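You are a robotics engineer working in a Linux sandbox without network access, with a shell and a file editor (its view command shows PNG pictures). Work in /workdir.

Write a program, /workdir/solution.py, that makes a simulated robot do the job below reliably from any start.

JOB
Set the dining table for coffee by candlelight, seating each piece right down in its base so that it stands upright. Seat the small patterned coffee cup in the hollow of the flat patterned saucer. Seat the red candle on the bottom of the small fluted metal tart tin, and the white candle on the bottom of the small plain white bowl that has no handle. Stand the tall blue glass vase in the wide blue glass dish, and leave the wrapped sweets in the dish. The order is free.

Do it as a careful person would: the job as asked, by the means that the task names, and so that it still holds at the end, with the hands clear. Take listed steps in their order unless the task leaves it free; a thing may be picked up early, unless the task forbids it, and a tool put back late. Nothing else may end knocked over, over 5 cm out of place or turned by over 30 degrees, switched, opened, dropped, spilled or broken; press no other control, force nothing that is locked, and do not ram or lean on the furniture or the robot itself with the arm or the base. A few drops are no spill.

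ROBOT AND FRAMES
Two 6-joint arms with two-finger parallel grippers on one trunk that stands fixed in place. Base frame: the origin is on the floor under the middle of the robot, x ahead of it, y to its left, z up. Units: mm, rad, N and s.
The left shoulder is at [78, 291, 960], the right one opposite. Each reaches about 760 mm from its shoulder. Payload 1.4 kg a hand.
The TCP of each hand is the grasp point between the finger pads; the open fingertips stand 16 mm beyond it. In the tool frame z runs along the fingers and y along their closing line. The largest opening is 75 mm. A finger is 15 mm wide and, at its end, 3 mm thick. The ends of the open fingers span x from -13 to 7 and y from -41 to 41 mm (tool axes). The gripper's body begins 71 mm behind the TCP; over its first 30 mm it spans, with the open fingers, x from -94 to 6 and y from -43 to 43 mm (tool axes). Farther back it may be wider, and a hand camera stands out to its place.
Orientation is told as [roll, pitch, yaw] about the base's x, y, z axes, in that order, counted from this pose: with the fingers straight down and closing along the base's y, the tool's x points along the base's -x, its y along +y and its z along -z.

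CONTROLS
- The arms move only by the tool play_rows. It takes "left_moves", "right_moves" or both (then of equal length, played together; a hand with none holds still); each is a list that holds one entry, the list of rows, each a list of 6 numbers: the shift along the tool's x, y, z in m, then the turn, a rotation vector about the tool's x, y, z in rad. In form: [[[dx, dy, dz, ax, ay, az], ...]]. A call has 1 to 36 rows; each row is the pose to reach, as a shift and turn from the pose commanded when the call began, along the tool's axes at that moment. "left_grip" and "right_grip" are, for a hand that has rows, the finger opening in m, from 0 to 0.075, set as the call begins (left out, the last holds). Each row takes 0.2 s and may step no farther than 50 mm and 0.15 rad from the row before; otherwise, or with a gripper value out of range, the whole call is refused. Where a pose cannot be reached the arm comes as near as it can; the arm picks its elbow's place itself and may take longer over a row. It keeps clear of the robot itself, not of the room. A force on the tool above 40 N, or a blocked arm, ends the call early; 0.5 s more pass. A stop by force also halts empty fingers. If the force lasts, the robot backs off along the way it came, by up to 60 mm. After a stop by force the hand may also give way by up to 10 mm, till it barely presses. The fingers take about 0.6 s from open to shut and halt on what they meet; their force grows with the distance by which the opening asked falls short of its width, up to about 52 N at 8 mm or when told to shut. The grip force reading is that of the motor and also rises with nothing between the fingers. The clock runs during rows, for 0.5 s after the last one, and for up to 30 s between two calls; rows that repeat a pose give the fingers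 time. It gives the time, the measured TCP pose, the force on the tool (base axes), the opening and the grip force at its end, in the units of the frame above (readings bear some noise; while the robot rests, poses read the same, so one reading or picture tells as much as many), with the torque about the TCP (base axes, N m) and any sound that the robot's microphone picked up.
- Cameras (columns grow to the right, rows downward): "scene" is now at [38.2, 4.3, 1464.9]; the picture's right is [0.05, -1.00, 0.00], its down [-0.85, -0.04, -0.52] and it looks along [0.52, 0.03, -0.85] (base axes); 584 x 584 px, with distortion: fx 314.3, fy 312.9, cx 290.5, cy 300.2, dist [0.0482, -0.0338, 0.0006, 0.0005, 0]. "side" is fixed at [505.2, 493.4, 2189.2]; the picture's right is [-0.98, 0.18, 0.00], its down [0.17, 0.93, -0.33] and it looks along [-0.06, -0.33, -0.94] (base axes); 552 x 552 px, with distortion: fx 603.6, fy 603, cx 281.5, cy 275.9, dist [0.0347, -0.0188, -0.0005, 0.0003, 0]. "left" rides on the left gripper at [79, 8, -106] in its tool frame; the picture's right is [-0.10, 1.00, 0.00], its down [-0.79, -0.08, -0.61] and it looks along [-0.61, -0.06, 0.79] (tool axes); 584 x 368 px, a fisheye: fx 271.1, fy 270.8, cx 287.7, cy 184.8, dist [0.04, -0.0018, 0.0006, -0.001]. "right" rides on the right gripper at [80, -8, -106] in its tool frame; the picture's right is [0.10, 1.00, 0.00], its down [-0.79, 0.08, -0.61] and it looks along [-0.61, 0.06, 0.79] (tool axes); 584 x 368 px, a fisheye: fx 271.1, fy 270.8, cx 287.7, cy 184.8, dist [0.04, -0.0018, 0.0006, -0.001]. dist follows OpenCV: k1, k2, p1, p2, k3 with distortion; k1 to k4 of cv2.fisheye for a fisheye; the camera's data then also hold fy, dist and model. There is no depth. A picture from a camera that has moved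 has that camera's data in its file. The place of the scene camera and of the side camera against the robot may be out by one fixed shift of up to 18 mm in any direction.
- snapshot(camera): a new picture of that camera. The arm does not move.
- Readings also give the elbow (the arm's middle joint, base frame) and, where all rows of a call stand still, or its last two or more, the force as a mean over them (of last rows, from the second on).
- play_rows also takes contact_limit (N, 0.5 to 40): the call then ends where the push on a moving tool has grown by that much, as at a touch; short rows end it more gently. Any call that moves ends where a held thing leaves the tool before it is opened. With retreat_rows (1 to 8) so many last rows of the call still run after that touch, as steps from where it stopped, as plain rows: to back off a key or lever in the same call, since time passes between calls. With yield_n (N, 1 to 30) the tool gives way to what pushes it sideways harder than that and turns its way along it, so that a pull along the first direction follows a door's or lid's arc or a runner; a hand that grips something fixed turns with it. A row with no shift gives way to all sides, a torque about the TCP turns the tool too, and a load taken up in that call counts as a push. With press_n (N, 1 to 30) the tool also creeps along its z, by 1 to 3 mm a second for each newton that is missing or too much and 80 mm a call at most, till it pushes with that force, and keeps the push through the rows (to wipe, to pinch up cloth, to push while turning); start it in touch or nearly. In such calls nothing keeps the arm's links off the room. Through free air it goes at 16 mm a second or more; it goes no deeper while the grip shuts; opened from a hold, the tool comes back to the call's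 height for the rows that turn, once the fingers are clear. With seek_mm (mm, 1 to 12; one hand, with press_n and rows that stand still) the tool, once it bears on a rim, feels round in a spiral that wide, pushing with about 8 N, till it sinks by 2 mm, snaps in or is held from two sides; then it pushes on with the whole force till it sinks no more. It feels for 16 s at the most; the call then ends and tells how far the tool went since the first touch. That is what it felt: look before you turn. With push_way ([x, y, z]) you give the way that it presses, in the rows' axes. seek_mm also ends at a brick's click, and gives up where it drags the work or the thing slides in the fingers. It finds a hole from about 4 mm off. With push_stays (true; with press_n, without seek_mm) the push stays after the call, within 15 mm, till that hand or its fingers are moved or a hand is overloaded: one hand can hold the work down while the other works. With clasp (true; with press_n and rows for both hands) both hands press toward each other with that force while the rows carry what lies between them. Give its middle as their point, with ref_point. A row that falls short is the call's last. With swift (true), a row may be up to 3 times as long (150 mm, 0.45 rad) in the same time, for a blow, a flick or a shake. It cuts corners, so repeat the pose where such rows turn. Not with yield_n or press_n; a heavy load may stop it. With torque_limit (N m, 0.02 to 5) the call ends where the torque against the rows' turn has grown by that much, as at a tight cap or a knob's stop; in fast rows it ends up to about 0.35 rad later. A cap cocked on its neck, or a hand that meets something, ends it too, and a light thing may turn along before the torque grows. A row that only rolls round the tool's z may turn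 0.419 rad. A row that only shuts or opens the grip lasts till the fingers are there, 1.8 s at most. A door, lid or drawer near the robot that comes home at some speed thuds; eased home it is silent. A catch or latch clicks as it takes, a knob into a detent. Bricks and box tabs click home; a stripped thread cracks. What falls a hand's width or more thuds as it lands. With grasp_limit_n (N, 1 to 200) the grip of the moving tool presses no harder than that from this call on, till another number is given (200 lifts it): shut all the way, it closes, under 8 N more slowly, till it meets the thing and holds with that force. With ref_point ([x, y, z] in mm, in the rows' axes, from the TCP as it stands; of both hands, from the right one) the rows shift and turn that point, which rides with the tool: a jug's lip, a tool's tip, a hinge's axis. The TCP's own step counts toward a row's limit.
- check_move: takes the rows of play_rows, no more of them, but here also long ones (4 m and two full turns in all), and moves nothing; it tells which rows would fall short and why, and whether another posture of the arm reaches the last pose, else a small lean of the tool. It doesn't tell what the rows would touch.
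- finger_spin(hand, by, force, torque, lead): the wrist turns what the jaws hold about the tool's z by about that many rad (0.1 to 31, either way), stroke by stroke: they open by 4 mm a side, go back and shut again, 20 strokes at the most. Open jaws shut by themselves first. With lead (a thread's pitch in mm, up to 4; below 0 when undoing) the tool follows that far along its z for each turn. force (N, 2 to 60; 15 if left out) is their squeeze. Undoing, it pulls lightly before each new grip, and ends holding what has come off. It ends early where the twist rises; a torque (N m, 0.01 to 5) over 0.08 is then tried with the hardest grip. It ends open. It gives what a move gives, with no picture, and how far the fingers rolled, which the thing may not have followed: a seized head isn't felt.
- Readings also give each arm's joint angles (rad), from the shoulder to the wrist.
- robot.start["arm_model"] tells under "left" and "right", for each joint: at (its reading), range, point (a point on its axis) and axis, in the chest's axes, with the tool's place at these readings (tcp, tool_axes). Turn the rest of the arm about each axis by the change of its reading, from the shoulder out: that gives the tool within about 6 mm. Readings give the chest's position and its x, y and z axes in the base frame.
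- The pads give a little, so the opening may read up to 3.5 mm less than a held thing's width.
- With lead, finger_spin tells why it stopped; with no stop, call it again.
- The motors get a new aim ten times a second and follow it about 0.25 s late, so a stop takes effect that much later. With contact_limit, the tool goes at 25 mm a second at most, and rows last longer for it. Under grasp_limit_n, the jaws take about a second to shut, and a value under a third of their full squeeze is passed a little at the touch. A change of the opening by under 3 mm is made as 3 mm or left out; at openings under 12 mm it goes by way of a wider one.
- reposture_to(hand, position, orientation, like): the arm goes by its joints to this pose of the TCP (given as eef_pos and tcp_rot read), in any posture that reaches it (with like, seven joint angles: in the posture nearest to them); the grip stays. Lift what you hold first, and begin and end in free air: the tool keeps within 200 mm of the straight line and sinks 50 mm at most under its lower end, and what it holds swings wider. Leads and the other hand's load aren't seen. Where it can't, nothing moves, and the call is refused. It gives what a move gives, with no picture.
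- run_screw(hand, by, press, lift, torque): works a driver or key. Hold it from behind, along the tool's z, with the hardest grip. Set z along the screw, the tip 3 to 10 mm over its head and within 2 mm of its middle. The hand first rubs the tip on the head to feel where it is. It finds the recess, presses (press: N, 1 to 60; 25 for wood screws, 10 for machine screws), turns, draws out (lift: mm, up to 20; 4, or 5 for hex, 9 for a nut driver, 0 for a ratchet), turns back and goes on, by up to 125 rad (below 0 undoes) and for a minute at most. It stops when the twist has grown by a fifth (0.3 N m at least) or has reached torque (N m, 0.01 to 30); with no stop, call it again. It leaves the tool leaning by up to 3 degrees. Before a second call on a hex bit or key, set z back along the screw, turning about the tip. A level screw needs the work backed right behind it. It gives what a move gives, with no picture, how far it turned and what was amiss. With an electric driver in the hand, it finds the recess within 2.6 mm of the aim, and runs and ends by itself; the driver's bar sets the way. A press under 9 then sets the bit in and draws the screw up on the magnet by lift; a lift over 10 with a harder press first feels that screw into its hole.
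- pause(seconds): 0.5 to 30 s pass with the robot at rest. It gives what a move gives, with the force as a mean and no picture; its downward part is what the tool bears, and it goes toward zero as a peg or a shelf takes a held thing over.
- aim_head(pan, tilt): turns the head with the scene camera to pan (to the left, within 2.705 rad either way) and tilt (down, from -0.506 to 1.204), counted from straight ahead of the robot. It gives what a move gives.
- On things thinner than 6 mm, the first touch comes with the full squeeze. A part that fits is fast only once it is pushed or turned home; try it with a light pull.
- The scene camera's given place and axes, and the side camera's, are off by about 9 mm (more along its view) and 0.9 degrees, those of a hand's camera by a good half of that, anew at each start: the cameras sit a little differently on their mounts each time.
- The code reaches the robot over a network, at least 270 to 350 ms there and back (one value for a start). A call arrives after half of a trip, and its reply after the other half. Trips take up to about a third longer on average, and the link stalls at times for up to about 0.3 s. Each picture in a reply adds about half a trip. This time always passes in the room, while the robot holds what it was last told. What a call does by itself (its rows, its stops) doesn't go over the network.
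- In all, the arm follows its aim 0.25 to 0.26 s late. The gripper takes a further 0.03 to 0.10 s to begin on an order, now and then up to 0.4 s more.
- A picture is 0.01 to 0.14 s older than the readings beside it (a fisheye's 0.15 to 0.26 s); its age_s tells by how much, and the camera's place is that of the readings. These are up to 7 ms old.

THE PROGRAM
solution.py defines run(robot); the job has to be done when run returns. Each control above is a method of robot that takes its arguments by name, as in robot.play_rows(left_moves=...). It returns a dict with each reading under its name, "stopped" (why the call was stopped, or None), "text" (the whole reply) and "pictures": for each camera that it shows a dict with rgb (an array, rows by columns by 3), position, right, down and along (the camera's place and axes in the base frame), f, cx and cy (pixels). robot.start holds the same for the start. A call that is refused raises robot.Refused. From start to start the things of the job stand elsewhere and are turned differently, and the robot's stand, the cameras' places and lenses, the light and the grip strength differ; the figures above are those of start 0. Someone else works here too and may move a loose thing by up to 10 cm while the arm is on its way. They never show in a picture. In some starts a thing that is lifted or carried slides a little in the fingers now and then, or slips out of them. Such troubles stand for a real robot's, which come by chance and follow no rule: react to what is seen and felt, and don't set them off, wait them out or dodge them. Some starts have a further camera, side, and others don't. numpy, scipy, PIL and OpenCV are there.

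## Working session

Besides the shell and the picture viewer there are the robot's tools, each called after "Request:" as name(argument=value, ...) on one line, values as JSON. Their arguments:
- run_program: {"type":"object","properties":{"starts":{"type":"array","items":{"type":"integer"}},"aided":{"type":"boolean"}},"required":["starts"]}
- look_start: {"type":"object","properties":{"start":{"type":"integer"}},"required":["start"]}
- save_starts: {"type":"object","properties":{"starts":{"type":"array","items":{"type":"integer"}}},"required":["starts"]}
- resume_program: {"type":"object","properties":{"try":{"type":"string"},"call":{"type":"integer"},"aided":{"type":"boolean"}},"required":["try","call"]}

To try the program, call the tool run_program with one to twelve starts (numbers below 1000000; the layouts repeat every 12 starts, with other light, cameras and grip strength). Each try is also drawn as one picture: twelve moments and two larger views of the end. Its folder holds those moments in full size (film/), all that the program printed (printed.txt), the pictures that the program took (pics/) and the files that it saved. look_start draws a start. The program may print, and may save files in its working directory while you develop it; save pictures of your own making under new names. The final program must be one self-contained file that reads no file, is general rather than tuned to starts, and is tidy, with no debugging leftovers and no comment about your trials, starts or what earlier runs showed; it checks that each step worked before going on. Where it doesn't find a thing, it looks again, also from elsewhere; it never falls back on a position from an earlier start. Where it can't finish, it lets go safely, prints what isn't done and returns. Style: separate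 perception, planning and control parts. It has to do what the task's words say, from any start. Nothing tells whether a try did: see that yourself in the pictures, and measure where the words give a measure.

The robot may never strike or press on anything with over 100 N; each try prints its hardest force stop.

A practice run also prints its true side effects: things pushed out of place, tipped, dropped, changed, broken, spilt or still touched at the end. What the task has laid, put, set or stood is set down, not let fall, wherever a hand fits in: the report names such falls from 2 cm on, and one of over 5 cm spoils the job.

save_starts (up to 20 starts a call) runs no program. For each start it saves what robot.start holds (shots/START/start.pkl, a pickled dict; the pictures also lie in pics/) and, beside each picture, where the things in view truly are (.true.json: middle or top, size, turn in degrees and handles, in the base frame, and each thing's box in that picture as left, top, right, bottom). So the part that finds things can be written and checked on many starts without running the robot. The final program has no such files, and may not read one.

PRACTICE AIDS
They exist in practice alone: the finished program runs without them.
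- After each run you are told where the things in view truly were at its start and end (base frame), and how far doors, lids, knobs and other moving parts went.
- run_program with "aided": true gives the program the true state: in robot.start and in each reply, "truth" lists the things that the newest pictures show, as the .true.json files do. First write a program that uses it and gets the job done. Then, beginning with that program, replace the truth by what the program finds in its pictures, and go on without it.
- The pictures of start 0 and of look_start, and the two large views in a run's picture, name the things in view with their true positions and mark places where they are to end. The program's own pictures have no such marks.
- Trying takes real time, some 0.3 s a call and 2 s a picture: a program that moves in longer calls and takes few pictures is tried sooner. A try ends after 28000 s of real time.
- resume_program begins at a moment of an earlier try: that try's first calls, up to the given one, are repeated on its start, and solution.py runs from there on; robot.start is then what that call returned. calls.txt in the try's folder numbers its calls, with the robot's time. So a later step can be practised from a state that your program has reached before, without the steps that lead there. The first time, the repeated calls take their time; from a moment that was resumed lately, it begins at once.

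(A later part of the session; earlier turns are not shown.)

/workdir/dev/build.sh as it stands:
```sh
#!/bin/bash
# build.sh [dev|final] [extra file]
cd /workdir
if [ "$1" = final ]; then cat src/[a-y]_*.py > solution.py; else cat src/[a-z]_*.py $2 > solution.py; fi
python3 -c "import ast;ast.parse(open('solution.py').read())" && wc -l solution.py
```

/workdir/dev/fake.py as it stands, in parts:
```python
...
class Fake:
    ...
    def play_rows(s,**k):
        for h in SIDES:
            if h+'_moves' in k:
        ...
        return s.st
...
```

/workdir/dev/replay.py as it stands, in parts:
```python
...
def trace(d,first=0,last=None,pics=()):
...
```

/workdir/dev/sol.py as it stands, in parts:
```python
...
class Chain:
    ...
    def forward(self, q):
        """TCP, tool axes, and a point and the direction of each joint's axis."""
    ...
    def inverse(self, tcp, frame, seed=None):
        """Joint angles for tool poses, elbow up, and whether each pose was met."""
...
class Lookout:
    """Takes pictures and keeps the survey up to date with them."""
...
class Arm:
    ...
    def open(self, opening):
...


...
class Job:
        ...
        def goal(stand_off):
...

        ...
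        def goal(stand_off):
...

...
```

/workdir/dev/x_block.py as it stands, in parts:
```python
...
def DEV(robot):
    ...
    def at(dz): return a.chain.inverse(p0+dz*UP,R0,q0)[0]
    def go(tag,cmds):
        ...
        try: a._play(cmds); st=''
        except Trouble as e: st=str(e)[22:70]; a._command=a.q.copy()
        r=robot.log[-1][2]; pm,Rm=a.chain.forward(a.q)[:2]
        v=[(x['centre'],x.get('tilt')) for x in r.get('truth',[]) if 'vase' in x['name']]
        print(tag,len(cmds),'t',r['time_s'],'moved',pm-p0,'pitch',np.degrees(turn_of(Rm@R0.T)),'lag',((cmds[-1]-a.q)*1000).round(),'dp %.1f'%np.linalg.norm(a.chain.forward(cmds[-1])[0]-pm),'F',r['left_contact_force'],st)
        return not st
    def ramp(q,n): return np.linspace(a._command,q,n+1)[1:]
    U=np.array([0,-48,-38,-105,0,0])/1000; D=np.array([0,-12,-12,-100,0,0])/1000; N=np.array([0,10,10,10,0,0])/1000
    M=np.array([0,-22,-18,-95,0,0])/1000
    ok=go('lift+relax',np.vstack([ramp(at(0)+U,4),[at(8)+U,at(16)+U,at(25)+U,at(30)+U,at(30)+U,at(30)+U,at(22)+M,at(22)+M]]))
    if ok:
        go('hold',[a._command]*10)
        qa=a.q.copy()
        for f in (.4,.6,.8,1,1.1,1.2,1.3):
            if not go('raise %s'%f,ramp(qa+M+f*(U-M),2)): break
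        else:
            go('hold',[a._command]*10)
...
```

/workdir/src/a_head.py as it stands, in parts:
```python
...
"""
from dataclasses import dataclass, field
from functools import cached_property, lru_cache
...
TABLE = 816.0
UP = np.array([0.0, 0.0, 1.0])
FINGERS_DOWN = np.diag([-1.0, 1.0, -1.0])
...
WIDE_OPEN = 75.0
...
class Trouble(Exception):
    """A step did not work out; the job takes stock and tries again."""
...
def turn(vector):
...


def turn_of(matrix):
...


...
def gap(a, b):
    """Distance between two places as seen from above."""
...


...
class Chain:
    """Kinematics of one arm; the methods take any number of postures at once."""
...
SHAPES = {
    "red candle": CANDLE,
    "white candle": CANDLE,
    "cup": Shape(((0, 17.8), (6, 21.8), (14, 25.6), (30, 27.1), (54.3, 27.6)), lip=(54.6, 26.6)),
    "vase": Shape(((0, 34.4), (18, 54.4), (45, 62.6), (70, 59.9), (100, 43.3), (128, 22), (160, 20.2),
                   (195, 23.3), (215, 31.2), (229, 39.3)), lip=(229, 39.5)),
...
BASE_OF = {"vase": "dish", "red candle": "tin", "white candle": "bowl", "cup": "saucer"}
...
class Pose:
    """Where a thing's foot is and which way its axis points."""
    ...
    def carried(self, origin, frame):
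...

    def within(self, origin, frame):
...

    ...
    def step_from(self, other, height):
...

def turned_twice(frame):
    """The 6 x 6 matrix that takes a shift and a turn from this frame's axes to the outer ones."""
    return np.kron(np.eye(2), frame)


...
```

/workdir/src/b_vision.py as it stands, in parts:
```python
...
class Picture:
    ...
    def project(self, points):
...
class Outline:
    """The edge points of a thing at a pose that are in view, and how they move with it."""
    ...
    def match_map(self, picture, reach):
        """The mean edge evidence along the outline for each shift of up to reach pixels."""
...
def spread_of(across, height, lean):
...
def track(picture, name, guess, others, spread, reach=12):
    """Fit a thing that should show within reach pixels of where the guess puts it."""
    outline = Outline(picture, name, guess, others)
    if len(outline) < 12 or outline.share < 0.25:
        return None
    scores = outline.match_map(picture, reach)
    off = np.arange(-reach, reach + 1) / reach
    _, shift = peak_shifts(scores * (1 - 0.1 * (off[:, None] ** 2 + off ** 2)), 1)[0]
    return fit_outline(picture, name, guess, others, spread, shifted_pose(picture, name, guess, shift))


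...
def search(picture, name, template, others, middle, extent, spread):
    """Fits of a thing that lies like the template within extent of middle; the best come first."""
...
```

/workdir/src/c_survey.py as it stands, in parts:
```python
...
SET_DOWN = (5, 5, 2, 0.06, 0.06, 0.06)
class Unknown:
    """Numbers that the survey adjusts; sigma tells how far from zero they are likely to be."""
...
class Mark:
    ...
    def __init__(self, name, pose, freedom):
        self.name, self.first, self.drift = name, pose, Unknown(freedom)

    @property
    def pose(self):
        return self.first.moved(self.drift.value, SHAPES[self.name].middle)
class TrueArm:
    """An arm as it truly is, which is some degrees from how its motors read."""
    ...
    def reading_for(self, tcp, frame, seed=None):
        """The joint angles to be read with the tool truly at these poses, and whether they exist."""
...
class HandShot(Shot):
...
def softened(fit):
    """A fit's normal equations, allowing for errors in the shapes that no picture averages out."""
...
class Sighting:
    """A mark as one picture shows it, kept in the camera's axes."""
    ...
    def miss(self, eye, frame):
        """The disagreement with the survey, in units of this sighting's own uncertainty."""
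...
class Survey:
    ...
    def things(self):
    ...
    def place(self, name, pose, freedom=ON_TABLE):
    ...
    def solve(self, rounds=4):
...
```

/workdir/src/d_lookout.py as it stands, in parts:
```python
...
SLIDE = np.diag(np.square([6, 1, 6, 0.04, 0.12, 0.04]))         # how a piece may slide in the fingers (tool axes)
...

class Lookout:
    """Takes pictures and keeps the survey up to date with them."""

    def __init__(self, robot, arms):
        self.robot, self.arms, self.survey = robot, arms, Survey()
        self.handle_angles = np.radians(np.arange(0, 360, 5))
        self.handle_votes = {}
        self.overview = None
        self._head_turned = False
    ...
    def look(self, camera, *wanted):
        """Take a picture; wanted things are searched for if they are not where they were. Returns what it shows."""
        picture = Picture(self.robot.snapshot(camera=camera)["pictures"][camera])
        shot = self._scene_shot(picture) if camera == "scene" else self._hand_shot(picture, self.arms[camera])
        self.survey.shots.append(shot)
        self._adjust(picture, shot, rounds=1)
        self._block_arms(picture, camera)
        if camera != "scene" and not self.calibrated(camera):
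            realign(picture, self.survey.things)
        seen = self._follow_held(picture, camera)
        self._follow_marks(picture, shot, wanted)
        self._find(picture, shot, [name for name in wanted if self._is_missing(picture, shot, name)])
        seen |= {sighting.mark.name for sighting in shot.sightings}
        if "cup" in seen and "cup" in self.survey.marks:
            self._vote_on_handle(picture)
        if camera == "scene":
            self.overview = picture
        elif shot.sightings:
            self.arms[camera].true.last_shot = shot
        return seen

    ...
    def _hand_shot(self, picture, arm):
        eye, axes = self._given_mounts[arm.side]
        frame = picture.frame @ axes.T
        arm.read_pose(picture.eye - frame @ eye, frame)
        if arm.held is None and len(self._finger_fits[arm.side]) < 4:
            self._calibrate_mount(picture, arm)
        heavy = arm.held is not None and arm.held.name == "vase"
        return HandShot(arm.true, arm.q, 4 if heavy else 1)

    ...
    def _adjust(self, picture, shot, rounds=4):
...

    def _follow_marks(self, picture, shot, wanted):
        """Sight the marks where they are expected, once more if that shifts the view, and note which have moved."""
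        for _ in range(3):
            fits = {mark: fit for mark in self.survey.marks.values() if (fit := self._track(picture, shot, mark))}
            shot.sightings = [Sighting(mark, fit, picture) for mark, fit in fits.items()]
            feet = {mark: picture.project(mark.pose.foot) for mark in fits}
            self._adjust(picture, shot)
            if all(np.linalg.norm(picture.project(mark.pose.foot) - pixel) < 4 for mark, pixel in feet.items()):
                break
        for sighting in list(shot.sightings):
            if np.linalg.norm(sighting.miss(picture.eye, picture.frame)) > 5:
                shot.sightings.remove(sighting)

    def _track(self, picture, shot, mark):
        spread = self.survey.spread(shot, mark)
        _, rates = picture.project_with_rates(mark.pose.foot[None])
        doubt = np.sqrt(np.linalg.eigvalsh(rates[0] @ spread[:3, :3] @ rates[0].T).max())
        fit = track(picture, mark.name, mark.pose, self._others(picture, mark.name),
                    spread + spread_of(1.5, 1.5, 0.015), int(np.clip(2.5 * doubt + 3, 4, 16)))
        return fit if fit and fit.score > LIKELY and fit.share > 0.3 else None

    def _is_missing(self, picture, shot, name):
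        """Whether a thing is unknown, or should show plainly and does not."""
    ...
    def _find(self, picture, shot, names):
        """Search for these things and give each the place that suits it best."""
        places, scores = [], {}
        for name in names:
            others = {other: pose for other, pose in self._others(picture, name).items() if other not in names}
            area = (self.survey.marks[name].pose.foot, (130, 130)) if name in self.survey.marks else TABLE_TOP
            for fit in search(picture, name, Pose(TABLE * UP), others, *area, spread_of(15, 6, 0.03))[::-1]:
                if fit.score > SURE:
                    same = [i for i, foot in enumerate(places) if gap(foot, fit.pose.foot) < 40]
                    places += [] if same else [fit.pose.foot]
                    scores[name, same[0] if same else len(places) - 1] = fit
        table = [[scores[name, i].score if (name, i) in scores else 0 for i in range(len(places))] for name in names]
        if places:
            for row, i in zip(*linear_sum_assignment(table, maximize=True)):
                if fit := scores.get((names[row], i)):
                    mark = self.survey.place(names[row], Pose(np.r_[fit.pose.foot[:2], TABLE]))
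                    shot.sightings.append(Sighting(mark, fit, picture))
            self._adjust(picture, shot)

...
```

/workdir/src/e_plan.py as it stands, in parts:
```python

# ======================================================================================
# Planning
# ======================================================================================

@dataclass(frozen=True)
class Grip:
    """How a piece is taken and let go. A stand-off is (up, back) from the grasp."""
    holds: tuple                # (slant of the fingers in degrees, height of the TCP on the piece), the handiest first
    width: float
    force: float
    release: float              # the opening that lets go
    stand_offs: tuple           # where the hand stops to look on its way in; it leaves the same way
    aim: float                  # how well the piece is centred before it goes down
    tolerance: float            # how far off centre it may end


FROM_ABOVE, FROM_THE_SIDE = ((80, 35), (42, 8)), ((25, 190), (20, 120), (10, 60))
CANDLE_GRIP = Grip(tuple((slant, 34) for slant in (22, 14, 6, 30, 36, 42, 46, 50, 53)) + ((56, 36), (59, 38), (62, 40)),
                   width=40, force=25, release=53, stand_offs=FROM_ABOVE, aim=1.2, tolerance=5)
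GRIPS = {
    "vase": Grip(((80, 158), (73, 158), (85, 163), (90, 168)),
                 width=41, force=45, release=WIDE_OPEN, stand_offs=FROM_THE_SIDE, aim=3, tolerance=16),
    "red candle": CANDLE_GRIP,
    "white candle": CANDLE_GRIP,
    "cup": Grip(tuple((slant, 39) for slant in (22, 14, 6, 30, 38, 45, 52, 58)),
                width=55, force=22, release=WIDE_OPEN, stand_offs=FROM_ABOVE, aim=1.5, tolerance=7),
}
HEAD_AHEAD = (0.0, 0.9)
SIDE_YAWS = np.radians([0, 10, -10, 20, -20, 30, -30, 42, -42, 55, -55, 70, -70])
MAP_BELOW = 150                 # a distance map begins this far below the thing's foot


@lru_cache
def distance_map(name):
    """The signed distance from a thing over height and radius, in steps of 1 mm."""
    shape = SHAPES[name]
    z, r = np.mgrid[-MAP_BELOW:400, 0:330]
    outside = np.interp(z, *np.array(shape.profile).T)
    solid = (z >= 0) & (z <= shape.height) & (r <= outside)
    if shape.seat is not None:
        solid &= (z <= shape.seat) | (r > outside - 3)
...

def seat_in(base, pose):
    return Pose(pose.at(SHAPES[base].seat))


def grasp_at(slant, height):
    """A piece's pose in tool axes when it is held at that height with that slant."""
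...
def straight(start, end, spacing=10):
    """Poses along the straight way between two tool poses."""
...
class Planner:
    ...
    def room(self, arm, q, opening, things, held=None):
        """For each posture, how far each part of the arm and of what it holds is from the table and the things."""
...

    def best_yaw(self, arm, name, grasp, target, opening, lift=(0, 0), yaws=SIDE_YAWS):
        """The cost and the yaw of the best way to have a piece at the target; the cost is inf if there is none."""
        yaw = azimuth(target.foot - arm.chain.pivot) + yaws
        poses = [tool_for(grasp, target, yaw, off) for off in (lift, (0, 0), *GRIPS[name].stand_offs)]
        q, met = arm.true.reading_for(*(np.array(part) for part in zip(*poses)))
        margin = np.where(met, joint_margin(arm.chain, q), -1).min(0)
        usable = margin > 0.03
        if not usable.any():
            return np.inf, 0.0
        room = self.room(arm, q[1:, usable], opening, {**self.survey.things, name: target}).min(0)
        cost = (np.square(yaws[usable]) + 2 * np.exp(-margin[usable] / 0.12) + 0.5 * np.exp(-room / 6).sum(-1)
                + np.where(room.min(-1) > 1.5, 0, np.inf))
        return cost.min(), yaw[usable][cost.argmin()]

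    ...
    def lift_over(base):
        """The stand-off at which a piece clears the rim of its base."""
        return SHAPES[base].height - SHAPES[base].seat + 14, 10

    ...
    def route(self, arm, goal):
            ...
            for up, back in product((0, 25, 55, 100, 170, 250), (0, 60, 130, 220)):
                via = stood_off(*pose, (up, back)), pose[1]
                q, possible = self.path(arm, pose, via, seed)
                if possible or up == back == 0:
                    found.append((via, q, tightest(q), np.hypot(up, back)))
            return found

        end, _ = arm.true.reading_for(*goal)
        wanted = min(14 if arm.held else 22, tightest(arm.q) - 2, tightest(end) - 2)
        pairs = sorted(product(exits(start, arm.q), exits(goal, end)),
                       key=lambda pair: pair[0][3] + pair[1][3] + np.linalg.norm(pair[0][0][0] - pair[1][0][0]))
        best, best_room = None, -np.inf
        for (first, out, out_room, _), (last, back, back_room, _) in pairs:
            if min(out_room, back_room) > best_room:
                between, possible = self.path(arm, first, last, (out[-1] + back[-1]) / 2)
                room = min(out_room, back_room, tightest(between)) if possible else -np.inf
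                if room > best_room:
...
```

Request:
resume_program(try="005_start1", call=29)

```text
start 1: the program crashed; ended at 73 s after 5 calls; force stops 0; side effects: blue vase is still touched; picture: runs/007_start1/film.png
truly, at the start (base frame, mm): votive candle middle [420.0, -479.0, 839.0], turned -171.0 degrees; grounds cup top [646.0, -195.0, 825.0], turned 169.0 degrees; coffee cup middle [483.0, -234.0, 843.0], turned 124.0 degrees; coffee saucer top [522.0, -368.0, 822.0], turned -79.0 degrees; votive candle middle [577.0, 460.0, 839.0], turned -27.0 degrees; tart tin top [531.0, 334.0, 820.0], turned 78.0 degrees; blue glass vase middle [681.0, 333.0, 931.0], turned 148.0 degrees; blue dish top [640.0, 50.0, 822.0], turned -90.0 degrees; coffee saucer middle [522.0, -368.0, 825.0], turned -79.0 degrees; wrapped sweet middle [571.0, 52.0, 829.0], turned -92.0 degrees; wrapped sweet middle [584.0, 90.0, 829.0], turned -126.0 degrees; tart tin middle [531.0, 334.0, 830.0], turned 78.0 degrees; wrapped sweet middle [616.0, 115.0, 829.0], turned -160.0 degrees; blue glass dish middle [640.0, 50.0, 846.0], turned -90.0 degrees
truly, at the end (base frame, mm): votive candle middle [420.0, -479.0, 839.0], turned -171.0 degrees; grounds cup top [646.0, -195.0, 825.0], turned 169.0 degrees; coffee cup middle [483.0, -234.0, 843.0], turned 124.0 degrees; coffee saucer top [522.0, -368.0, 822.0], turned -79.0 degrees; votive candle middle [577.0, 460.0, 839.0], turned -27.0 degrees; tart tin top [531.0, 334.0, 820.0], turned 78.0 degrees; blue glass vase middle [765.0, 313.0, 933.0], turned 149.0 degrees; blue dish top [640.0, 50.0, 822.0], turned -90.0 degrees; wrapped sweet middle [675.0, 110.0, 829.0], turned 150.0 degrees;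 tart tin middle [531.0, 334.0, 830.0], turned 78.0 degrees; wrapped sweet middle [616.0, 115.0, 829.0], turned -160.0 degrees; blue glass dish middle [640.0, 50.0, 846.0], turned -90.0 degrees; wrapped sweet middle [584.0, 90.0, 829.0], turned -126.0 degrees; wrapped sweet middle [700.0, 15.0, 829.0], turned 60.0 degrees; coffee saucer middle [522.0, -368.0, 825.0], turned -79.0 degrees; wrapped sweet middle [571.0, 52.0, 829.0], turned -92.0 degrees
lift+relax 12 t 66.0 moved [-1.  -0.3 17.9] pitch [ 0.   0.6 -0.1] lag [  0. -22. -25. -98.   2.   0.] dp 51.1 F [-5.8, 0.1, -2.8] 
hold 10 t 69.3 moved [-4.4  0.1 -0.2] pitch [-0.   3.9 -0.1] lag [   1.  -26.  -34. -143.    3.   -0.] dp 69.4 F [-1.4, -0.1, -0.5] stopped in row 10 (left hand): the arm was block
raise 0.4 2 t 70.6 moved [-2.5  0.1 10.6] pitch [-0.   1.9  0. ] lag [ -1. -29. -23. -71.  -3.   0.] dp 47.7 F [-7.6, -0.1, -5.8] 
raise 0.6 2 t 72.3 moved [-4.9  0.6 -2.4] pitch [-0.1  4.3  0. ] lag [   0.  -38.  -31. -106.   -2.   -0.] dp 66.9 F [-1.2, 0.0, -0.6] stopped in row 2 (left hand): the arm was blocke
calls 5 cpu 0
Traceback (most recent call last):
  File "solution.py", line 1697, in run
    DEV(rec)
    ~~~^^^^^
  File "solution.py", line 1733, in DEV
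    go('down',[at(25-3*i)+D for i in range(1,9)])
    ~~^^^^^^^^^^^^^^^^^^^^^^^^^^^^^^^^^^^^^^^^^^^
  File "solution.py", line 1714, in go
    try: a._play(cmds); st=''
         ~~~~~~~^^^^^^
  File "solution.py", line 1426, in _play
    reply = self.robot.play_rows(**options)
  File "solution.py", line 1689, in call
    r = getattr(s.r, name)(**k)
Refused: row 1 steps farther than a row can; nothing moved
```

```bash
cd /workdir/dev && python3 - <<'E'
s=open('x_block.py').read()
s=s[:s.index("    M=np.array")]+'''    M=np.array([0,-22,-20,-98,0,0])/1000; U=np.array([0,-54,-42,-110,0,0])/1000
    state={'ok':False}
    def lift():
        if not state['ok']: state['ok']=go('  lift',np.vstack([ramp(at(0)+U,4),[at(8)+U,at(16)+U,at(25)+U,at(25)+U,at(25)+U,at(25)+M,at(25)+M]]))
    def test(tag,f):
        lift(); q=a.q.copy(); p,R=a.chain.forward(q)[:2]
        to=lambda d: a.chain.inverse(p+np.array(d,float),R,q)[0]
        state['ok']=go(tag,f(to))
    test('up5 relax',lambda to:[to([0,0,0])+U,to([0,0,5])+U,to([0,0,5])+U,to([0,0,5])+U,to([0,0,5])+M])
    test('up5 norelax',lambda to:[to([0,0,0])+U,to([0,0,3])+U,to([0,0,5])+U])
    test('down8',lambda to:[to([0,0,0])+M,to([0,0,-3])+D,to([0,0,-8])+D])
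    test('side6',lambda to:[to([0,0,0])+M,to([0,4,0])+M,to([0,8,0])+M])
    test('out and back',lambda to:[to([0,0,0])+M,to([0,-10,0])+M,to([0,-20,0])+M,to([0,-20,0])+M,to([0,-10,0])+M,to([0,3,0])+M])
    test('hold1',lambda to:[a._command])
    test('hold3',lambda to:[a._command]*3)
    test('tiny',lambda to:[to([0,0,0])+M,to([0,0,1])+M,to([0,0,2])+M])
    test('hold5',lambda to:[a._command]*5)
    lift()
    r=robot.pause(seconds=2); print('pause',r['stopped'],r['left_eef_pos'],r['left_contact_force'])
'''
open('x_block.py','w').write(s)
E
./build.sh dev dev/x_block.py
```

```text
1740 solution.py
```

Request:
resume_program(try="005_start1", call=29)

```text
start 1: the program ran to its end; ended at 97 s after 15 calls; force stops 0; side effects: blue vase is still touched; picture: runs/008_start1/film.png
truly, at the start (base frame, mm): votive candle middle [420.0, -479.0, 839.0], turned -171.0 degrees; grounds cup top [646.0, -195.0, 825.0], turned 169.0 degrees; coffee cup middle [483.0, -234.0, 843.0], turned 124.0 degrees; coffee saucer top [522.0, -368.0, 822.0], turned -79.0 degrees; votive candle middle [577.0, 460.0, 839.0], turned -27.0 degrees; tart tin top [531.0, 334.0, 820.0], turned 78.0 degrees; blue glass vase middle [681.0, 333.0, 931.0], turned 148.0 degrees; blue dish top [640.0, 50.0, 822.0], turned -90.0 degrees; coffee saucer middle [522.0, -368.0, 825.0], turned -79.0 degrees; wrapped sweet middle [571.0, 52.0, 829.0], turned -92.0 degrees; wrapped sweet middle [584.0, 90.0, 829.0], turned -126.0 degrees; tart tin middle [531.0, 334.0, 830.0], turned 78.0 degrees; wrapped sweet middle [616.0, 115.0, 829.0], turned -160.0 degrees; blue glass dish middle [640.0, 50.0, 846.0], turned -90.0 degrees
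truly, at the end (base frame, mm): votive candle middle [420.0, -479.0, 839.0], turned -171.0 degrees; grounds cup top [646.0, -195.0, 825.0], turned 169.0 degrees; coffee cup middle [483.0, -234.0, 843.0], turned 124.0 degrees; coffee saucer top [522.0, -368.0, 822.0], turned -79.0 degrees; votive candle middle [577.0, 460.0, 839.0], turned -27.0 degrees; tart tin top [531.0, 334.0, 820.0], turned 78.0 degrees; blue glass vase middle [766.0, 314.0, 994.0], turned 149.0 degrees; blue dish top [640.0, 50.0, 822.0], turned -90.0 degrees; wrapped sweet middle [675.0, 110.0, 829.0], turned 150.0 degrees; tart tin middle [531.0, 334.0, 830.0], turned 78.0 degrees; wrapped sweet middle [616.0, 115.0, 829.0], turned -160.0 degrees; coffee saucer middle [522.0, -368.0, 825.0], turned -79.0 degrees; blue glass dish middle [640.0, 50.0, 846.0], turned -90.0 degrees; wrapped sweet middle [584.0, 90.0, 829.0], turned -126.0 degrees; wrapped sweet middle [700.0, 15.0, 829.0], turned 60.0 degrees; wrapped sweet middle [571.0, 52.0, 829.0], turned -92.0 degrees
  lift 11 t 65.8 moved [ 1.2  0.4 27.6] pitch [-0.  -0.6 -0. ] lag [  1. -25. -13. -92.   1.  -0.] dp 46.0 F [2.3, 0.0, -2.4] 
up5 relax 5 t 67.6 moved [ 1.7 -0.2 30.5] pitch [ 0.  -0.5 -0.1] lag [ -1. -26. -20. -95.   0.   1.] dp 50.8 F [7.4, 0.2, -1.7] 
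up5 norelax 3 t 69.6 moved [-2.1  0.1  3.5] pitch [-0.   5.2 -0.1] lag [   1.  -71.  -44. -191.    2.   -0.] dp 116.4 F [1.9, 0.7, -1.3] stopped in row 3 (left hand): the arm was blocke
  lift 11 t 72.6 moved [-0.9 -0.3 60.4] pitch [ 0.1 -6.8  0. ] lag [ -1.   7. -44.  15.  -2.   1.] dp 13.7 F [-1.8, 0.0, -3.0] 
down8 3 t 74.1 moved [-1.8 -0.5 75.8] pitch [  0.1 -12.1  -0. ] lag [ -0.  -4. -23.  -4.   1.   0.] dp 15.1 F [6.2, 0.2, -2.4] 
side6 3 t 76.0 moved [-1.3  6.8 50.6] pitch [ 0.1 -9.3  0.3] lag [  -3.  -41.  -40. -108.   -8.    1.] dp 73.9 F [1.9, 0.1, -2.0] stopped in row 3 (left hand): the arm was blocke
  lift 11 t 79.1 moved [-2.6  2.7 67.5] pitch [ 0.  -7.6 -0. ] lag [  5.  19. -51.  24.   5.  -1.] dp 8.5 F [-8.5, -0.1, -5.4] 
out and back 6 t 81.7 moved [-3.7  6.3 42.4] pitch [ 0.  -5.3  0.2] lag [  0. -39. -54. -86.  -3.   1.] dp 73.8 F [1.9, -1.0, -2.3] stopped in row 6 (left hand): the arm was blocke
  lift 11 t 84.8 moved [ 0.   2.  64.1] pitch [ 0.  -7.2 -0. ] lag [  4.   5. -34.  15.   4.  -1.] dp 10.1 F [-6.7, -0.4, -4.4] 
hold1 1 t 85.8 moved [ 0.   2.  64.2] pitch [ 0.  -7.2 -0. ] lag [  4.   5. -34.  15.   4.  -1.] dp 10.0 F [-6.9, -1.0, -4.0] 
hold3 3 t 87.3 moved [ 0.   2.  64.2] pitch [ 0.  -7.2 -0. ] lag [  4.   5. -34.  15.   4.  -1.] dp 10.0 F [-6.2, 0.1, -3.8] 
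tiny 3 t 89.3 moved [-0.5  2.8 42.3] pitch [ 0. -5. -0.] lag [  1. -40. -48. -90.   1.   0.] dp 72.7 F [1.4, 0.0, -1.8] stopped in row 3 (left hand): the arm was blocke
  lift 11 t 92.3 moved [ 0.9  0.9 66.4] pitch [ 0.  -7.3 -0.1] lag [  2.   4. -23.   6.   3.  -1.] dp 7.5 F [-8.8, -0.5, -5.0] 
hold5 5 t 94.2 moved [ 0.9  0.8 66.5] pitch [ 0.  -7.3 -0.1] lag [  2.   4. -23.   6.   3.  -1.] dp 7.4 F [-7.6, 1.0, -3.4] 
pause None [764.6, 310.5, 1065.2] [-6.6, -0.2, -3.5]
calls 16 cpu 0
```

```bash
cd /workdir/dev && cat > t14.py <<'E'
from replay import *
import io,contextlib
orig=sol.Lookout._track; rows={}
cur={}
def tr(self,picture,shot,mark):
    f=orig(self,picture,shot,mark)
    rows.setdefault((self.robot.i,'H' if picture.fisheye else 'S'),{})[mark.name]=(round(f.score,2),round(f.share,2)) if f else None
    return f
sol.Lookout._track=tr
ot=sol.track
def t2(picture,name,*a,**k):
    f=ot(picture,name,*a,**k)
    import traceback
    if traceback.extract_stack()[-2].name=='observe': held.append((name,'H' if picture.fisheye else 'S',f and round(f.score,2),f and round(f.share,2)))
    return f
held=[]; sol.track=t2
with contextlib.redirect_stdout(io.StringIO()): trace(sys.argv[1],0,int(sys.argv[2]))
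for k,v in rows.items(): print(*k,' '.join('%s %.2f'%(n[:4],s[0]) for n,s in v.items() if s))
print(' '.join('%s%s:%s/%s'%(n[0],c,s,h) for n,c,s,h in held))
E
python3 t14.py 005_start0 210
```

```text
5 H red  0.80 cup 0.53 vase 0.83 tin 0.58 bowl 0.47 dish 0.90
7 H vase 0.55
9 H vase 0.58
11 H vase 0.49
15 H vase 0.36
17 H 
22 H 
24 H 
25 S whit 0.49 cup 0.55 bowl 0.62 sauc 0.39 dish 0.87
27 H 
28 S whit 0.49 cup 0.56 tin 0.54 bowl 0.61 sauc 0.39 dish 0.88
33 H 
34 S whit 0.48 cup 0.57 bowl 0.62 sauc 0.39 dish 0.87
38 H 
39 S whit 0.49 cup 0.57 bowl 0.62 sauc 0.39 dish 0.86
42 H 
43 S whit 0.48 cup 0.57 bowl 0.62 sauc 0.38 dish 0.86
46 H vase 0.27
48 H bowl 0.44 vase 0.46
51 S red  0.71 whit 0.46 cup 0.57 tin 0.58 bowl 0.62 sauc 0.45 dish 0.89 vase 0.41
53 H red  0.75 tin 0.56 dish 0.70 vase 0.39
55 H red  0.71 tin 0.52 dish 0.66
58 H red  0.70 tin 0.51 dish 0.64
60 H tin 0.49 dish 0.65
62 H tin 0.51 dish 0.67
66 S whit 0.48 cup 0.57 tin 0.58 bowl 0.62 sauc 0.44 dish 0.89 vase 0.43
68 H tin 0.57 dish 0.73 vase 0.36 red  0.74
70 H tin 0.53 dish 0.65 red  0.71
73 H tin 0.52 dish 0.64 red  0.71
75 H tin 0.49 dish 0.65
78 H tin 0.53 dish 0.69
82 S whit 0.49 cup 0.57 tin 0.56 bowl 0.62 sauc 0.45 dish 0.89 vase 0.42
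84 H tin 0.58 dish 0.73 vase 0.37 red  0.74
86 H tin 0.53 dish 0.67 vase 0.31 red  0.72
89 H tin 0.51 dish 0.66 red  0.72
91 H tin 0.51 dish 0.65
93 H tin 0.50 dish 0.67
97 S whit 0.47 cup 0.58 tin 0.57 bowl 0.62 sauc 0.45 dish 0.89 vase 0.43
99 H whit 0.52 cup 0.61 bowl 0.70 sauc 0.46 dish 0.86 vase 0.53
101 H whit 0.65 bowl 0.71 sauc 0.62 dish 0.61
103 H whit 0.70 bowl 0.72 sauc 0.68
106 H whit 0.73 bowl 0.69 sauc 0.68
108 H bowl 0.76 sauc 0.67
110 H bowl 0.78 sauc 0.67
112 H bowl 0.76 dish 0.59
117 H bowl 0.68 dish 0.54
120 H bowl 0.68 dish 0.54
123 H bowl 0.69
126 H bowl 0.68 dish 0.61 whit 0.56
128 H bowl 0.70 dish 0.68 whit 0.56
131 S cup 0.58 tin 0.57 bowl 0.54 sauc 0.42 dish 0.90 vase 0.43 red  0.69 whit 0.37
133 H cup 0.61 sauc 0.61
135 H cup 0.61 dish 0.55
139 H cup 0.63
141 H 
143 H 
145 H sauc 0.53 dish 0.63 vase 0.54
150 H sauc 0.59 dish 0.63 vase 0.52
155 H bowl 0.66 sauc 0.58 dish 0.63 vase 0.55
160 H bowl 0.64 sauc 0.57 dish 0.64 vase 0.47
165 H bowl 0.66 sauc 0.58 dish 0.63 vase 0.47
168 H bowl 0.57 dish 0.63
171 H sauc 0.54 vase 0.47 cup 0.24
173 H bowl 0.74 sauc 0.55 dish 0.53 vase 0.55 whit 0.55 cup 0.30
176 S tin 0.57 bowl 0.54 sauc 0.36 dish 0.89 vase 0.42 red  0.69 whit 0.38 cup 0.29
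178 H bowl 0.78 sauc 0.52 dish 0.80 vase 0.58 whit 0.52 cup 0.38
180 H bowl 0.72 sauc 0.57 dish 0.59 vase 0.52 whit 0.57 cup 0.38
182 H sauc 0.63 dish 0.64 cup 0.31
186 H sauc 0.64 dish 0.67 cup 0.29
188 H sauc 0.64 dish 0.63
191 H sauc 0.62 dish 0.59 vase 0.55
193 H sauc 0.60 dish 0.67 vase 0.40
198 H sauc 0.58 dish 0.61 vase 0.50
201 H sauc 0.59 dish 0.65 vase 0.51
204 H bowl 0.78 sauc 0.56 dish 0.58 vase 0.51 whit 0.59 cup 0.35
206 H bowl 0.78 sauc 0.53 dish 0.53 vase 0.57 whit 0.50 cup 0.36
209 S tin 0.57 bowl 0.54 sauc 0.26 dish 0.89 vase 0.42 red  0.70 whit 0.39 cup 0.28
vH:None/None vH:None/None vH:None/None vS:0.48/0.36 vH:None/None vS:0.45/0.34 vH:None/None vS:0.48/0.37 vH:None/None vS:0.51/0.38 vH:None/None vS:0.5/0.4 rH:0.64/0.55 rH:0.81/0.55 rH:0.64/0.54 rH:0.79/0.54 rH:0.62/0.55 rH:0.81/0.55 wH:0.79/0.6 wH:0.71/0.6 wH:0.78/0.6 wH:0.68/0.51 wH:0.69/0.6 wH:0.71/0.41 cH:0.7/0.59 cH:0.29/0.61 cH:0.16/0.67 cH:0.27/0.64 cH:0.35/0.65 cH:0.39/0.65 cH:0.39/0.65 cH:0.28/0.77 cH:0.32/0.59 cH:0.29/0.6 cH:0.3/0.59 cH:0.31/0.59 cH:0.27/0.6
```

```bash
cd /workdir && cp -r src src_v1 && python3 - <<'E'
import re
def sub(path, old, new, count=1):
    s=open(path).read(); assert old in s, (path, old[:60]); open(path,'w').write(s.replace(old,new,count))

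# ---------------- control ----------------
open('src/f_control.py','w').write('''

# ======================================================================================
# Control
# ======================================================================================

DEAD_BAND = np.array([4, 13, 13, 11, 5, 4]) / 1000      # how far each joint trails its command, at a guess
GIVE = np.array([8.3, 8.3, 8.5, 63, 63, 63]) / 1e6      # how far each joint yields, for each N mm that it bears
DRAG = 1.4 / 1e6                                        # and how much its dead band grows with that
HEAVY = 3.0                                             # N
MOST_ROWS = 36
FREE, LADEN, CAREFUL, GENTLE = 28, 18, 9, 3             # paces, in mm a row


class Friction:
    """Learns how each joint trails its command: by a steady lag, and by a further one against the motion.

    The robot never tells its commanded pose, so the error of the one reckoned here is learnt along with them.
    """

    def __init__(self, chain):
        self.chain, self.weight = chain, 0.0
        self.steady, self.opposing = np.zeros(6), DEAD_BAND.copy()
        self._doubt = np.diag(np.square(np.r_[0.7 * DEAD_BAND, DEAD_BAND / 3, [2] * 3, [0.006] * 3]))

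    def carrying(self, weight):
        """A copy of this model for as long as the hand bears that weight."""
        model = deepcopy(self)
        model.weight = weight
        model.unsettle(steady=0.15 + 0.1 * weight, opposing=0.03 * weight)
        return model

    def torques(self, q):
        tcp, _, points, axes = self.chain.forward(q)
        return (np.cross(tcp - points, -self.weight * UP) * axes).sum(-1)

    def lag(self, q, directions):
        torques = self.torques(q)
        return self.steady - GIVE * torques + directions * (self.opposing + DRAG * np.abs(torques))

    def unsettle(self, steady=0.0, opposing=0.0, command=0.0):
        """Allow for a change: in the lags by these shares of the dead band, in the commanded pose by so many mm."""
        self._doubt += np.diag(np.square(np.r_[steady * DEAD_BAND, opposing * DEAD_BAND,
                                               [command] * 3, [command / 300] * 3]))

    def learn(self, q, directions, command, command_rates):
        """Take in where a command has left the joints; returns the shift and turn that the command is off by."""
        moved = directions != 0
        terms = np.hstack([np.eye(6), np.diag(directions), -command_rates])[moved]
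        gain = self._doubt @ terms.T @ np.linalg.inv(terms @ self._doubt @ terms.T + 0.001 ** 2 * np.eye(len(terms)))
        step = gain @ (command - q - self.lag(q, directions))[moved]
        self._doubt -= gain @ terms @ self._doubt
        self.steady = np.clip(self.steady + step[:6], -0.05, 0.05)
        self.opposing = np.clip(self.opposing + step[6:12], 0.1 * DEAD_BAND, 3 * DEAD_BAND)
        return step[12:]


class Arm:
    """One arm with its hand. Postures are joint angles as read; poses are true ones."""

    def __init__(self, robot, side):
        start = robot.start
        self.robot, self.side = robot, side
        self.chain = Chain(start["arm_model"][side], start["chest position"], start["chest axes"])
        self.true = TrueArm(side, self.chain)
        self.friction = self._unladen = Friction(self.chain)
        self.held = None
        self._read(start)
        self._command = self.q

    @property
    def pose(self):
        return self.true.pose(self.q)[:2]

    @property
    def held_pose(self):
        return self.held.pose.carried(*self.pose)

    def read_pose(self, tcp, frame):
        self.q, _ = self.chain.inverse(tcp, frame, self.q)

    def _read(self, reply):
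        self.q = np.array(reply[f"{self.side}_joint angles"])[self.chain.joints]
        frame = Rotation.from_euler("xyz", reply[f"{self.side}_tcp_rot"]).as_matrix() @ FINGERS_DOWN
        self.read_pose(reply[f"{self.side}_eef_pos"], frame)
        self.width = reply[f"{self.side}_width"]

    def _play(self, commands, opening=None, **options):
        """Send commanded postures as rows; tells whether all were in reach, and raises Trouble at a stop."""
        tcp, frame, _, _ = self.chain.forward(np.vstack([self._command, commands]))
        rows = np.c_[(tcp[1:] - tcp[0]) @ frame[0] / 1000, turn_of(frame[0].T @ frame[1:])]
        options[f"{self.side}_moves"] = [rows.tolist()]
        if opening is not None:
            options[f"{self.side}_grip"] = opening / 1000
        try:
            reply = self.robot.play_rows(**options)
        except self.robot.Refused as refusal:
            raise Trouble(f"the {self.side} arm refused to move: {refusal}") from refusal
        self._read(reply)
        self._command = commands[-1]
        lost = self.held is not None and self.width < GRIPS[self.held.name].width - 12
        if lost:
            self.held, self.friction = None, self._unladen
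        whole = not reply["stopped"] and not any("out of reach" in key for key in reply)
        if not whole:
            self._command = self._resting(self.q)
            for model in {self.friction, self._unladen}:
                model.unsettle(command=8)
        if lost:
            raise Trouble("it has slipped out of the fingers")
        if reply["stopped"]:
            raise Trouble(f"the {self.side} arm stopped: {reply['stopped']}")
        return whole

    def _resting(self, q):
        """The command that just keeps the joints from sinking under what the hand bears."""
        return q + self.friction.lag(q, 0.7 * np.clip(self.friction.torques(q) / 800, -1, 1))

    def _distances(self, path):
        """The length of each step of a path, with turns counted as lengths."""
        tcp, frame, _, _ = self.chain.forward(path)
        turns = np.linalg.norm(turn_of(np.swapaxes(frame[:-1], 1, 2) @ frame[1:]), axis=1)
        return np.maximum(np.linalg.norm(np.diff(tcp, axis=0), axis=1), 320 * turns)

    def _ramp(self, start, end, longest):
        return list(np.linspace(start, end, 2 + int(self._distances(np.array([start, end]))[0] / longest))[1:])

    def follow(self, path, pace, touching=False):
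        """Take the joints along a path, easing in and out; touching: it may end against something."""
        steps = np.maximum(self._distances(path), 220 * np.abs(np.diff(path, axis=0)).max(1)) + 1e-6
        along = np.r_[0, np.cumsum(steps)]
        count, heavy = int(along[-1] / pace) + 3, self.friction.weight > HEAVY
        at, directions, commands = self.q, np.zeros(6), [self._command]
        speeds = np.minimum(np.minimum(np.arange(count), np.arange(count)[::-1]) + 1, 3)
        stations = np.cumsum(speeds) / speeds.sum() * along[-1]
        for q in np.array([np.interp(stations, along, angles) for angles in path.T]).T:
            moving = np.abs(q - at) > 0.0006
            directions = np.where(moving, np.sign(q - at), directions)
            at = np.where(moving, q, at)
            command = np.where(directions != 0, at + self.friction.lag(at, directions), commands[-1])
            if heavy:
                command = np.where(directions != 0, command, self._resting(at))
            commands += self._ramp(commands[-1], command, 28 if heavy else 44)
        farthest = commands[-1]
        lifting = directions * self.friction.torques(at) < -400
        if heavy and lifting.any():
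            # A call that ends with the tool far below its command counts as blocked, so let friction bear its share.
            commands += [farthest] * 2 + self._ramp(farthest, np.where(lifting, self._resting(at), farthest), 44)
        if len(commands) > MOST_ROWS + 1:
            half = int(np.clip(np.searchsorted(along, along[-1] / 2), 1, len(path) - 2))
            self.follow(path[:half + 1], pace)
            return self.follow(np.vstack([self.q, path[half + 1:]]), pace, touching)
        whole = self._play(np.array(commands[1:]))
        self.friction.unsettle(steady=0.03 + along[-1] / 900, opposing=0.02 + along[-1] / 1500)
        if whole and not touching:
            self._learn(directions, farthest)

    def _learn(self, directions, farthest):
        tcp, frame, points, axes = self.chain.forward(self._command)
        centre = self.chain.tcp
        rates = np.linalg.inv(np.c_[np.cross(axes, centre - points), axes].T)
        error = self.friction.learn(self.q, directions, farthest, rates)
        if self.held is None:
            twist = turn(error[3:])
            tcp, frame = centre + error[:3] + twist @ (tcp - centre), twist @ frame
            self._command, _ = self.chain.inverse(tcp, frame, self._command)
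        else:
            self.friction.steady -= rates @ error

    def reach(self, goal, pace=CAREFUL, within=np.inf, touching=False):
        """Go straight to a tool pose, and on until the TCP is within so many mm of it (twice that in height)."""
        for _ in range(3):
            path, met = self.true.reading_for(*straight(self.pose, goal), self.q)
            if np.linalg.norm(self.true.pose(path[-1])[0] - goal[0]) > 8 and not met[-1]:
                raise Trouble(f"the {self.side} hand cannot reach there")
            self.follow(np.vstack([self.q, path[1:]]), pace, touching)
            if np.linalg.norm((self.pose[0] - goal[0]) * [1, 1, 0.5]) <= within:
                break

    def shut(self, force):
        self._play(np.array([self._command] * 8), 0, grasp_limit_n=force)

    def take_up(self, held):
        """From now on the hand bears this piece."""
        self.held, self.friction = held, self._unladen.carrying(GRIPS[held.name].weight)

    def let_go(self, opening):
        """Hand the piece's weight over to what it stands on, stop pushing, and open the fingers."""
        self.friction = self._unladen
        self.friction.unsettle(steady=0.3, opposing=0.1)
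        self._play(np.array(self._ramp(self._command, self._resting(self.q), 12) * 1))
        self.open(opening)

    def open(self, opening):
        self.held, self.friction = None, self._unladen
        self._play(np.array([self._command] * 3), opening)
'''.replace(" * 1))","))"))
sub('src/a_head.py','from dataclasses import','from copy import deepcopy\nfrom dataclasses import')

# ---------------- plan ----------------
sub('src/e_plan.py','''    force: float
''','''    weight: float
    force: float
''')
sub('src/e_plan.py','''    aim: float ''','''    berth: float                # how wide of other things it is carried
    aim: float ''')
sub('src/e_plan.py','width=40, force=25, release=53, stand_offs=FROM_ABOVE, aim=1.2, tolerance=5)','width=40, weight=0.6, force=25, release=51, stand_offs=FROM_ABOVE, berth=11, aim=1.4, tolerance=5)')
sub('src/e_plan.py','width=41, force=45, release=WIDE_OPEN, stand_offs=FROM_THE_SIDE, aim=3, tolerance=16)','width=42, weight=6, force=45, release=WIDE_OPEN, stand_offs=FROM_THE_SIDE, berth=22, aim=4,\n                 tolerance=18)')
sub('src/e_plan.py','width=55, force=22, release=WIDE_OPEN, stand_offs=FROM_ABOVE, aim=1.5, tolerance=7)','width=55, weight=0.9, force=22, release=WIDE_OPEN, stand_offs=FROM_ABOVE, berth=12, aim=1.7,\n                tolerance=7)')
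sub('src/e_plan.py','''    def best_yaw(self, arm, name, grasp, target, opening, lift=(0, 0), yaws=SIDE_YAWS):''','''    def best_yaw(self, arm, name, grasp, target, opening, lift, least_room=1.5):''')
sub('src/e_plan.py','''arm.chain.pivot) + yaws''','''arm.chain.pivot) + SIDE_YAWS''')
sub('src/e_plan.py','''        cost = (np.square(yaws[usable]) + 2 * np.exp(-margin[usable] / 0.12) + 0.5 * np.exp(-room / 6).sum(-1)
                + np.where(room.min(-1) > 1.5, 0, np.inf))''','''        cost = (np.square(SIDE_YAWS[usable]) + 2 * np.exp(-margin[usable] / 0.12) + 0.5 * np.exp(-room / 6).sum(-1)
                + np.where(room.min(-1) > least_room, 0, np.inf))''')
sub('src/e_plan.py','''SHAPES[base].seat + 14, 10''','''SHAPES[base].seat + 13, 6''')
sub('src/e_plan.py','''wanted = min(14 if arm.held else 22,''','''wanted = min(GRIPS[arm.held.name].berth if arm.held else 22,''')
sub('src/e_plan.py','''def seat_in(base, pose):
    return Pose(pose.at(SHAPES[base].seat))


''','')
sub('src/a_head.py','''def turned_twice(frame):''','''def seat_in(base, pose):
    return Pose(pose.at(SHAPES[base].seat))


def turned_twice(frame):''')

# ---------------- vision ----------------
sub('src/b_vision.py','''    if len(outline) < 12 or outline.share < 0.25:
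        return None
    scores''','''    if len(outline) < 12 or (outline.share < 0.25 and len(outline) < 40):
        return None
    scores''')
sub('src/c_survey.py','''        self.name, self.first, self.drift = name, pose, Unknown(freedom)
''','''        self.name, self.first, self.drift = name, pose, Unknown(freedom)
        self.confirmed = False      # whether it has shown beyond doubt
        self.misses = 0             # in how many pictures in a row it should have shown and did not
''')

# ---------------- lookout ----------------
s=open('src/d_lookout.py').read()
a=s.index('SLIDE = '); b=s.index('class Lookout:')
s=s[:a]+'''SLIDE = np.diag(np.square([6, 1, 6, 0.04, 0.12, 0.04]))         # how a piece may shift in the fingers (tool axes)
FAR_SLIDES = list(product(range(-8, 33, 4), np.arange(-5, 6) * 0.14))   # down its own axis, and round the closing line
TABLE_TOP = np.array([640.0, 0.0]), (260, 620)                  # middle and half size of where things may stand
SURE = {"saucer": 0.28, "white candle": 0.33, "vase": 0.33, "cup": 0.42, "tin": 0.42, "red candle": 0.45,
        "bowl": 0.47, "dish": 0.5}                              # the outline score that leaves no doubt
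LIKELY = 0.75                                                   # the share of it that will do where a thing is expected


class Held:
    """A piece in the fingers, with its pose in tool axes."""

    def __init__(self, name, pose):
        self.name, self.pose = name, pose
        self._anchor, self._spread = pose, spread_of(1, 1, 0.02)
        self._usual_score = 1.0

    def _search(self, picture, tcp, frame, others, spread):
        """Fits of the piece at the poses that suit the picture best, of all that it may have slid to."""
        leads = []
        for slide, swing in FAR_SLIDES:
            pose = Pose(self._anchor.at(-slide), self._anchor.axis).carried(tcp, frame @ turn([0, swing, 0]))
            outline = Outline(picture, self.name, pose, {})
            if len(outline) >= 12:
                leads.append((outline.match_map(picture, 6).max(), pose))
        leads.sort(key=lambda lead: -lead[0])
        return [fit for _, pose in leads[:4] if (fit := track(picture, self.name, pose, others, spread, 6))]

    def observe(self, picture, tcp, frame, others, tool_spread):
        """Follow the piece in a picture; tells whether it showed."""
        axes, middle = turned_twice(frame), SHAPES[self.name].middle
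        anchor = self._anchor.carried(tcp, frame)
        firm, loose = (axes @ spread @ axes.T + tool_spread for spread in (self._spread, self._spread + SLIDE))
        fit = track(picture, self.name, anchor, others, loose, 8)
        score = fit.score if fit else 0.0
        if picture.fisheye and score < 0.9 * self._usual_score:
            for rival in self._search(picture, tcp, frame, others, loose):
                if rival.score > score + 0.03:
                    fit, score = rival, rival.score
        if score < SURE[self.name] * (1 if picture.fisheye else LIKELY):
            return False
        if picture.fisheye:
            self._usual_score = score
        normal, pull = softened(fit)
        off = fit.pose.step_from(anchor, middle)

        def settled(spread):
            stiffness = np.linalg.inv(spread)
            step = np.linalg.solve(normal + stiffness, pull - stiffness @ off)
            cost = step @ normal @ step - 2 * pull @ step + (step + off) @ stiffness @ (step + off)
            return cost, fit.pose.moved(step, middle).within(tcp, frame), np.linalg.inv(normal + stiffness)

        (firm_cost, self.pose, _), (loose_cost, slid_pose, slid_spread) = settled(firm), settled(4 * loose - 3 * firm)
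        if picture.fisheye and firm_cost > loose_cost + 12:
            self._anchor = self.pose = slid_pose
            self._spread = axes.T @ slid_spread @ axes + spread_of(0.5, 0.5, 0.01)
        return True


'''+s[b:]
open('src/d_lookout.py','w').write(s)
sub('src/d_lookout.py','''        self._follow_marks(picture, shot, wanted)
        self._find(picture, shot, [name for name in wanted if self._is_missing(picture, shot, name)])
        seen |= {sighting.mark.name for sighting in shot.sightings}
''','''        self._follow_marks(picture, shot)
        missing = [name for name in wanted if self._is_missing(picture, shot, name)]
        self._find(picture, shot, missing)
        seen |= {sighting.mark.name for sighting in shot.sightings}
        for name, mark in list(self.survey.marks.items()):
            mark.misses = 0 if name in seen else mark.misses + (name in missing)
            if mark.misses >= 2:
                del self.survey.marks[name]
''')
s=open('src/d_lookout.py').read()
a=s.index('    def _follow_marks'); b=s.index('    def _track(')
s=s[:a]+'''    def _follow_marks(self, picture, shot):
        """Sight the marks where they are expected, once more if that shifts the view, and renew those that are off."""
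        for _ in range(3):
            fits = {mark: fit for mark in self.survey.marks.values() if (fit := self._track(picture, shot, mark))}
            shot.sightings = [Sighting(mark, fit, picture) for mark, fit in fits.items()]
            feet = {mark: picture.project(mark.pose.foot) for mark in fits}
            self._adjust(picture, shot)
            if all(np.linalg.norm(picture.project(mark.pose.foot) - pixel) < 4 for mark, pixel in feet.items()):
                break
        for sighting in list(shot.sightings):
            mark, sure = sighting.mark, fits[sighting.mark].score > SURE[sighting.mark.name]
            if np.linalg.norm(sighting.miss(picture.eye, picture.frame)) < 5:
                mark.confirmed |= sure
            elif sure and fits[mark].share > 0.45:
                sighting.mark = self._mark(mark.name, sighting.seen.carried(picture.eye, picture.frame))
                self._adjust(picture, shot)
            else:
                shot.sightings.remove(sighting)

    def _mark(self, name, pose):
        """Note a thing that has shown at a new place, on the table or in its base."""
        base = self.survey.things.get(BASE_OF.get(name))
        if base and gap(pose.foot, base.foot) < 0.6 * SHAPES[BASE_OF[name]].radius:
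            mark = self.survey.place(name, Pose(np.r_[pose.foot[:2], seat_in(BASE_OF[name], base).foot[2]]), SET_DOWN)
        else:
            mark = self.survey.place(name, Pose(np.r_[pose.foot[:2], TABLE]))
        mark.confirmed = True
        return mark

'''+s[b:]
open('src/d_lookout.py','w').write(s)
sub('src/d_lookout.py','fit.score > LIKELY and fit.share > 0.3','fit.score > LIKELY * SURE[mark.name] and fit.share > 0.3')
sub('src/d_lookout.py','''            for fit in search(picture, name, Pose(TABLE * UP), others, *area, spread_of(15, 6, 0.03))[::-1]:
                if fit.score > SURE:''','''            fits = search(picture, name, Pose(TABLE * UP), others, *area, spread_of(15, 6, 0.03))
            if base := others.get(BASE_OF.get(name)):
                seated = track(picture, name, seat_in(BASE_OF[name], base), others, np.diag(np.square(SET_DOWN)), 6)
                fits += [seated] if seated and seated.score > 1.15 * SURE[name] else []
            for fit in sorted(fits, key=lambda fit: fit.score):
                if fit.score > SURE[name]:''')
sub('src/d_lookout.py','''                    mark = self.survey.place(names[row], Pose(np.r_[fit.pose.foot[:2], TABLE]))
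                    shot.sightings.append(Sighting(mark, fit, picture))''','''                    shot.sightings.append(Sighting(self._mark(names[row], fit.pose), fit, picture))''')
sub('src/d_lookout.py','''        heavy = arm.held is not None and arm.held.name == "vase"
        return HandShot(arm.true, arm.q, 4 if heavy else 1)''','''        return HandShot(arm.true, arm.q, 4 if arm.friction.weight > HEAVY else 1)''')
E
cat dev/t9.py dev/t7.py
```

```text
from lib import *
import sol
from collections import defaultdict
S=defaultdict(list)
for x,p,th in dataset():
    if len(x['seen'])<3 or not x['run'].startswith('004') or (x['cam']!='scene' and x['i']%2): continue
    for n in ('tin','cup','saucer','bowl','white candle','red candle','vase'):
        pose=th[n]; oth={k:v for k,v in th.items() if k!=n}; o=Outline(p,n,pose,oth)
        if o.share<.8 or (x['cam']!='scene' and gap(pose.foot,p.eye)>400): continue
        fits=search(p,n,Pose(TABLE*UP),{},*TABLE_TOP,spread_of(15,6,.03))
        tr=max([f.score for f in fits if gap(f.pose.foot,pose.foot)<8]+[0]); fa=max([f.score for f in fits if all(gap(f.pose.foot,v.foot)>40 for v in th.values())]+[0]); fo=max([f.score for f in fits if any(gap(f.pose.foot,v.foot)<40 for v in oth.values())]+[0])
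        S[n,x['cam']=='scene'].append([tr,fa,fo])
for k,v in sorted(S.items()):
    v=np.array(v); print(k,len(v),'true',np.sort(v[:,0])[:4].round(2).tolist(),'false',np.sort(v[:,1])[-3:].round(2).tolist(),'on other',np.sort(v[:,2])[-3:].round(2).tolist())
from lib import *
import sol
from collections import defaultdict
for par in eval(sys.argv[1]):
  sol.EDGE_D,sol.EDGE_K,sol.EDGE_T=par
  S=defaultdict(list)
  for x,p,th in dataset():
    if len(x['seen'])<3 or not x['run'].startswith('004'): continue
    for n in ('tin','cup','saucer','bowl','white candle'):
        pose=th[n]; oth={k:v for k,v in th.items() if k!=n}; o=Outline(p,n,pose,oth)
        if o.share<.8: continue
        m=o.match_map(p,22); r=np.hypot(*(np.indices(m.shape)-22))
        S[n,x['cam']=='scene'].append([m[r<=2].max(),m[r>4].max()])
  print(par)
  for k,v in sorted(S.items()):
    v=np.array(v); print('  ',k,'true %.2f/%.2f ratio %.2f/%.2f'%(v[:,0].min(),np.median(v[:,0]),(v[:,0]/v[:,1]).min(),np.median(v[:,0]/v[:,1])),end='' if not k[1] else '\n')
```

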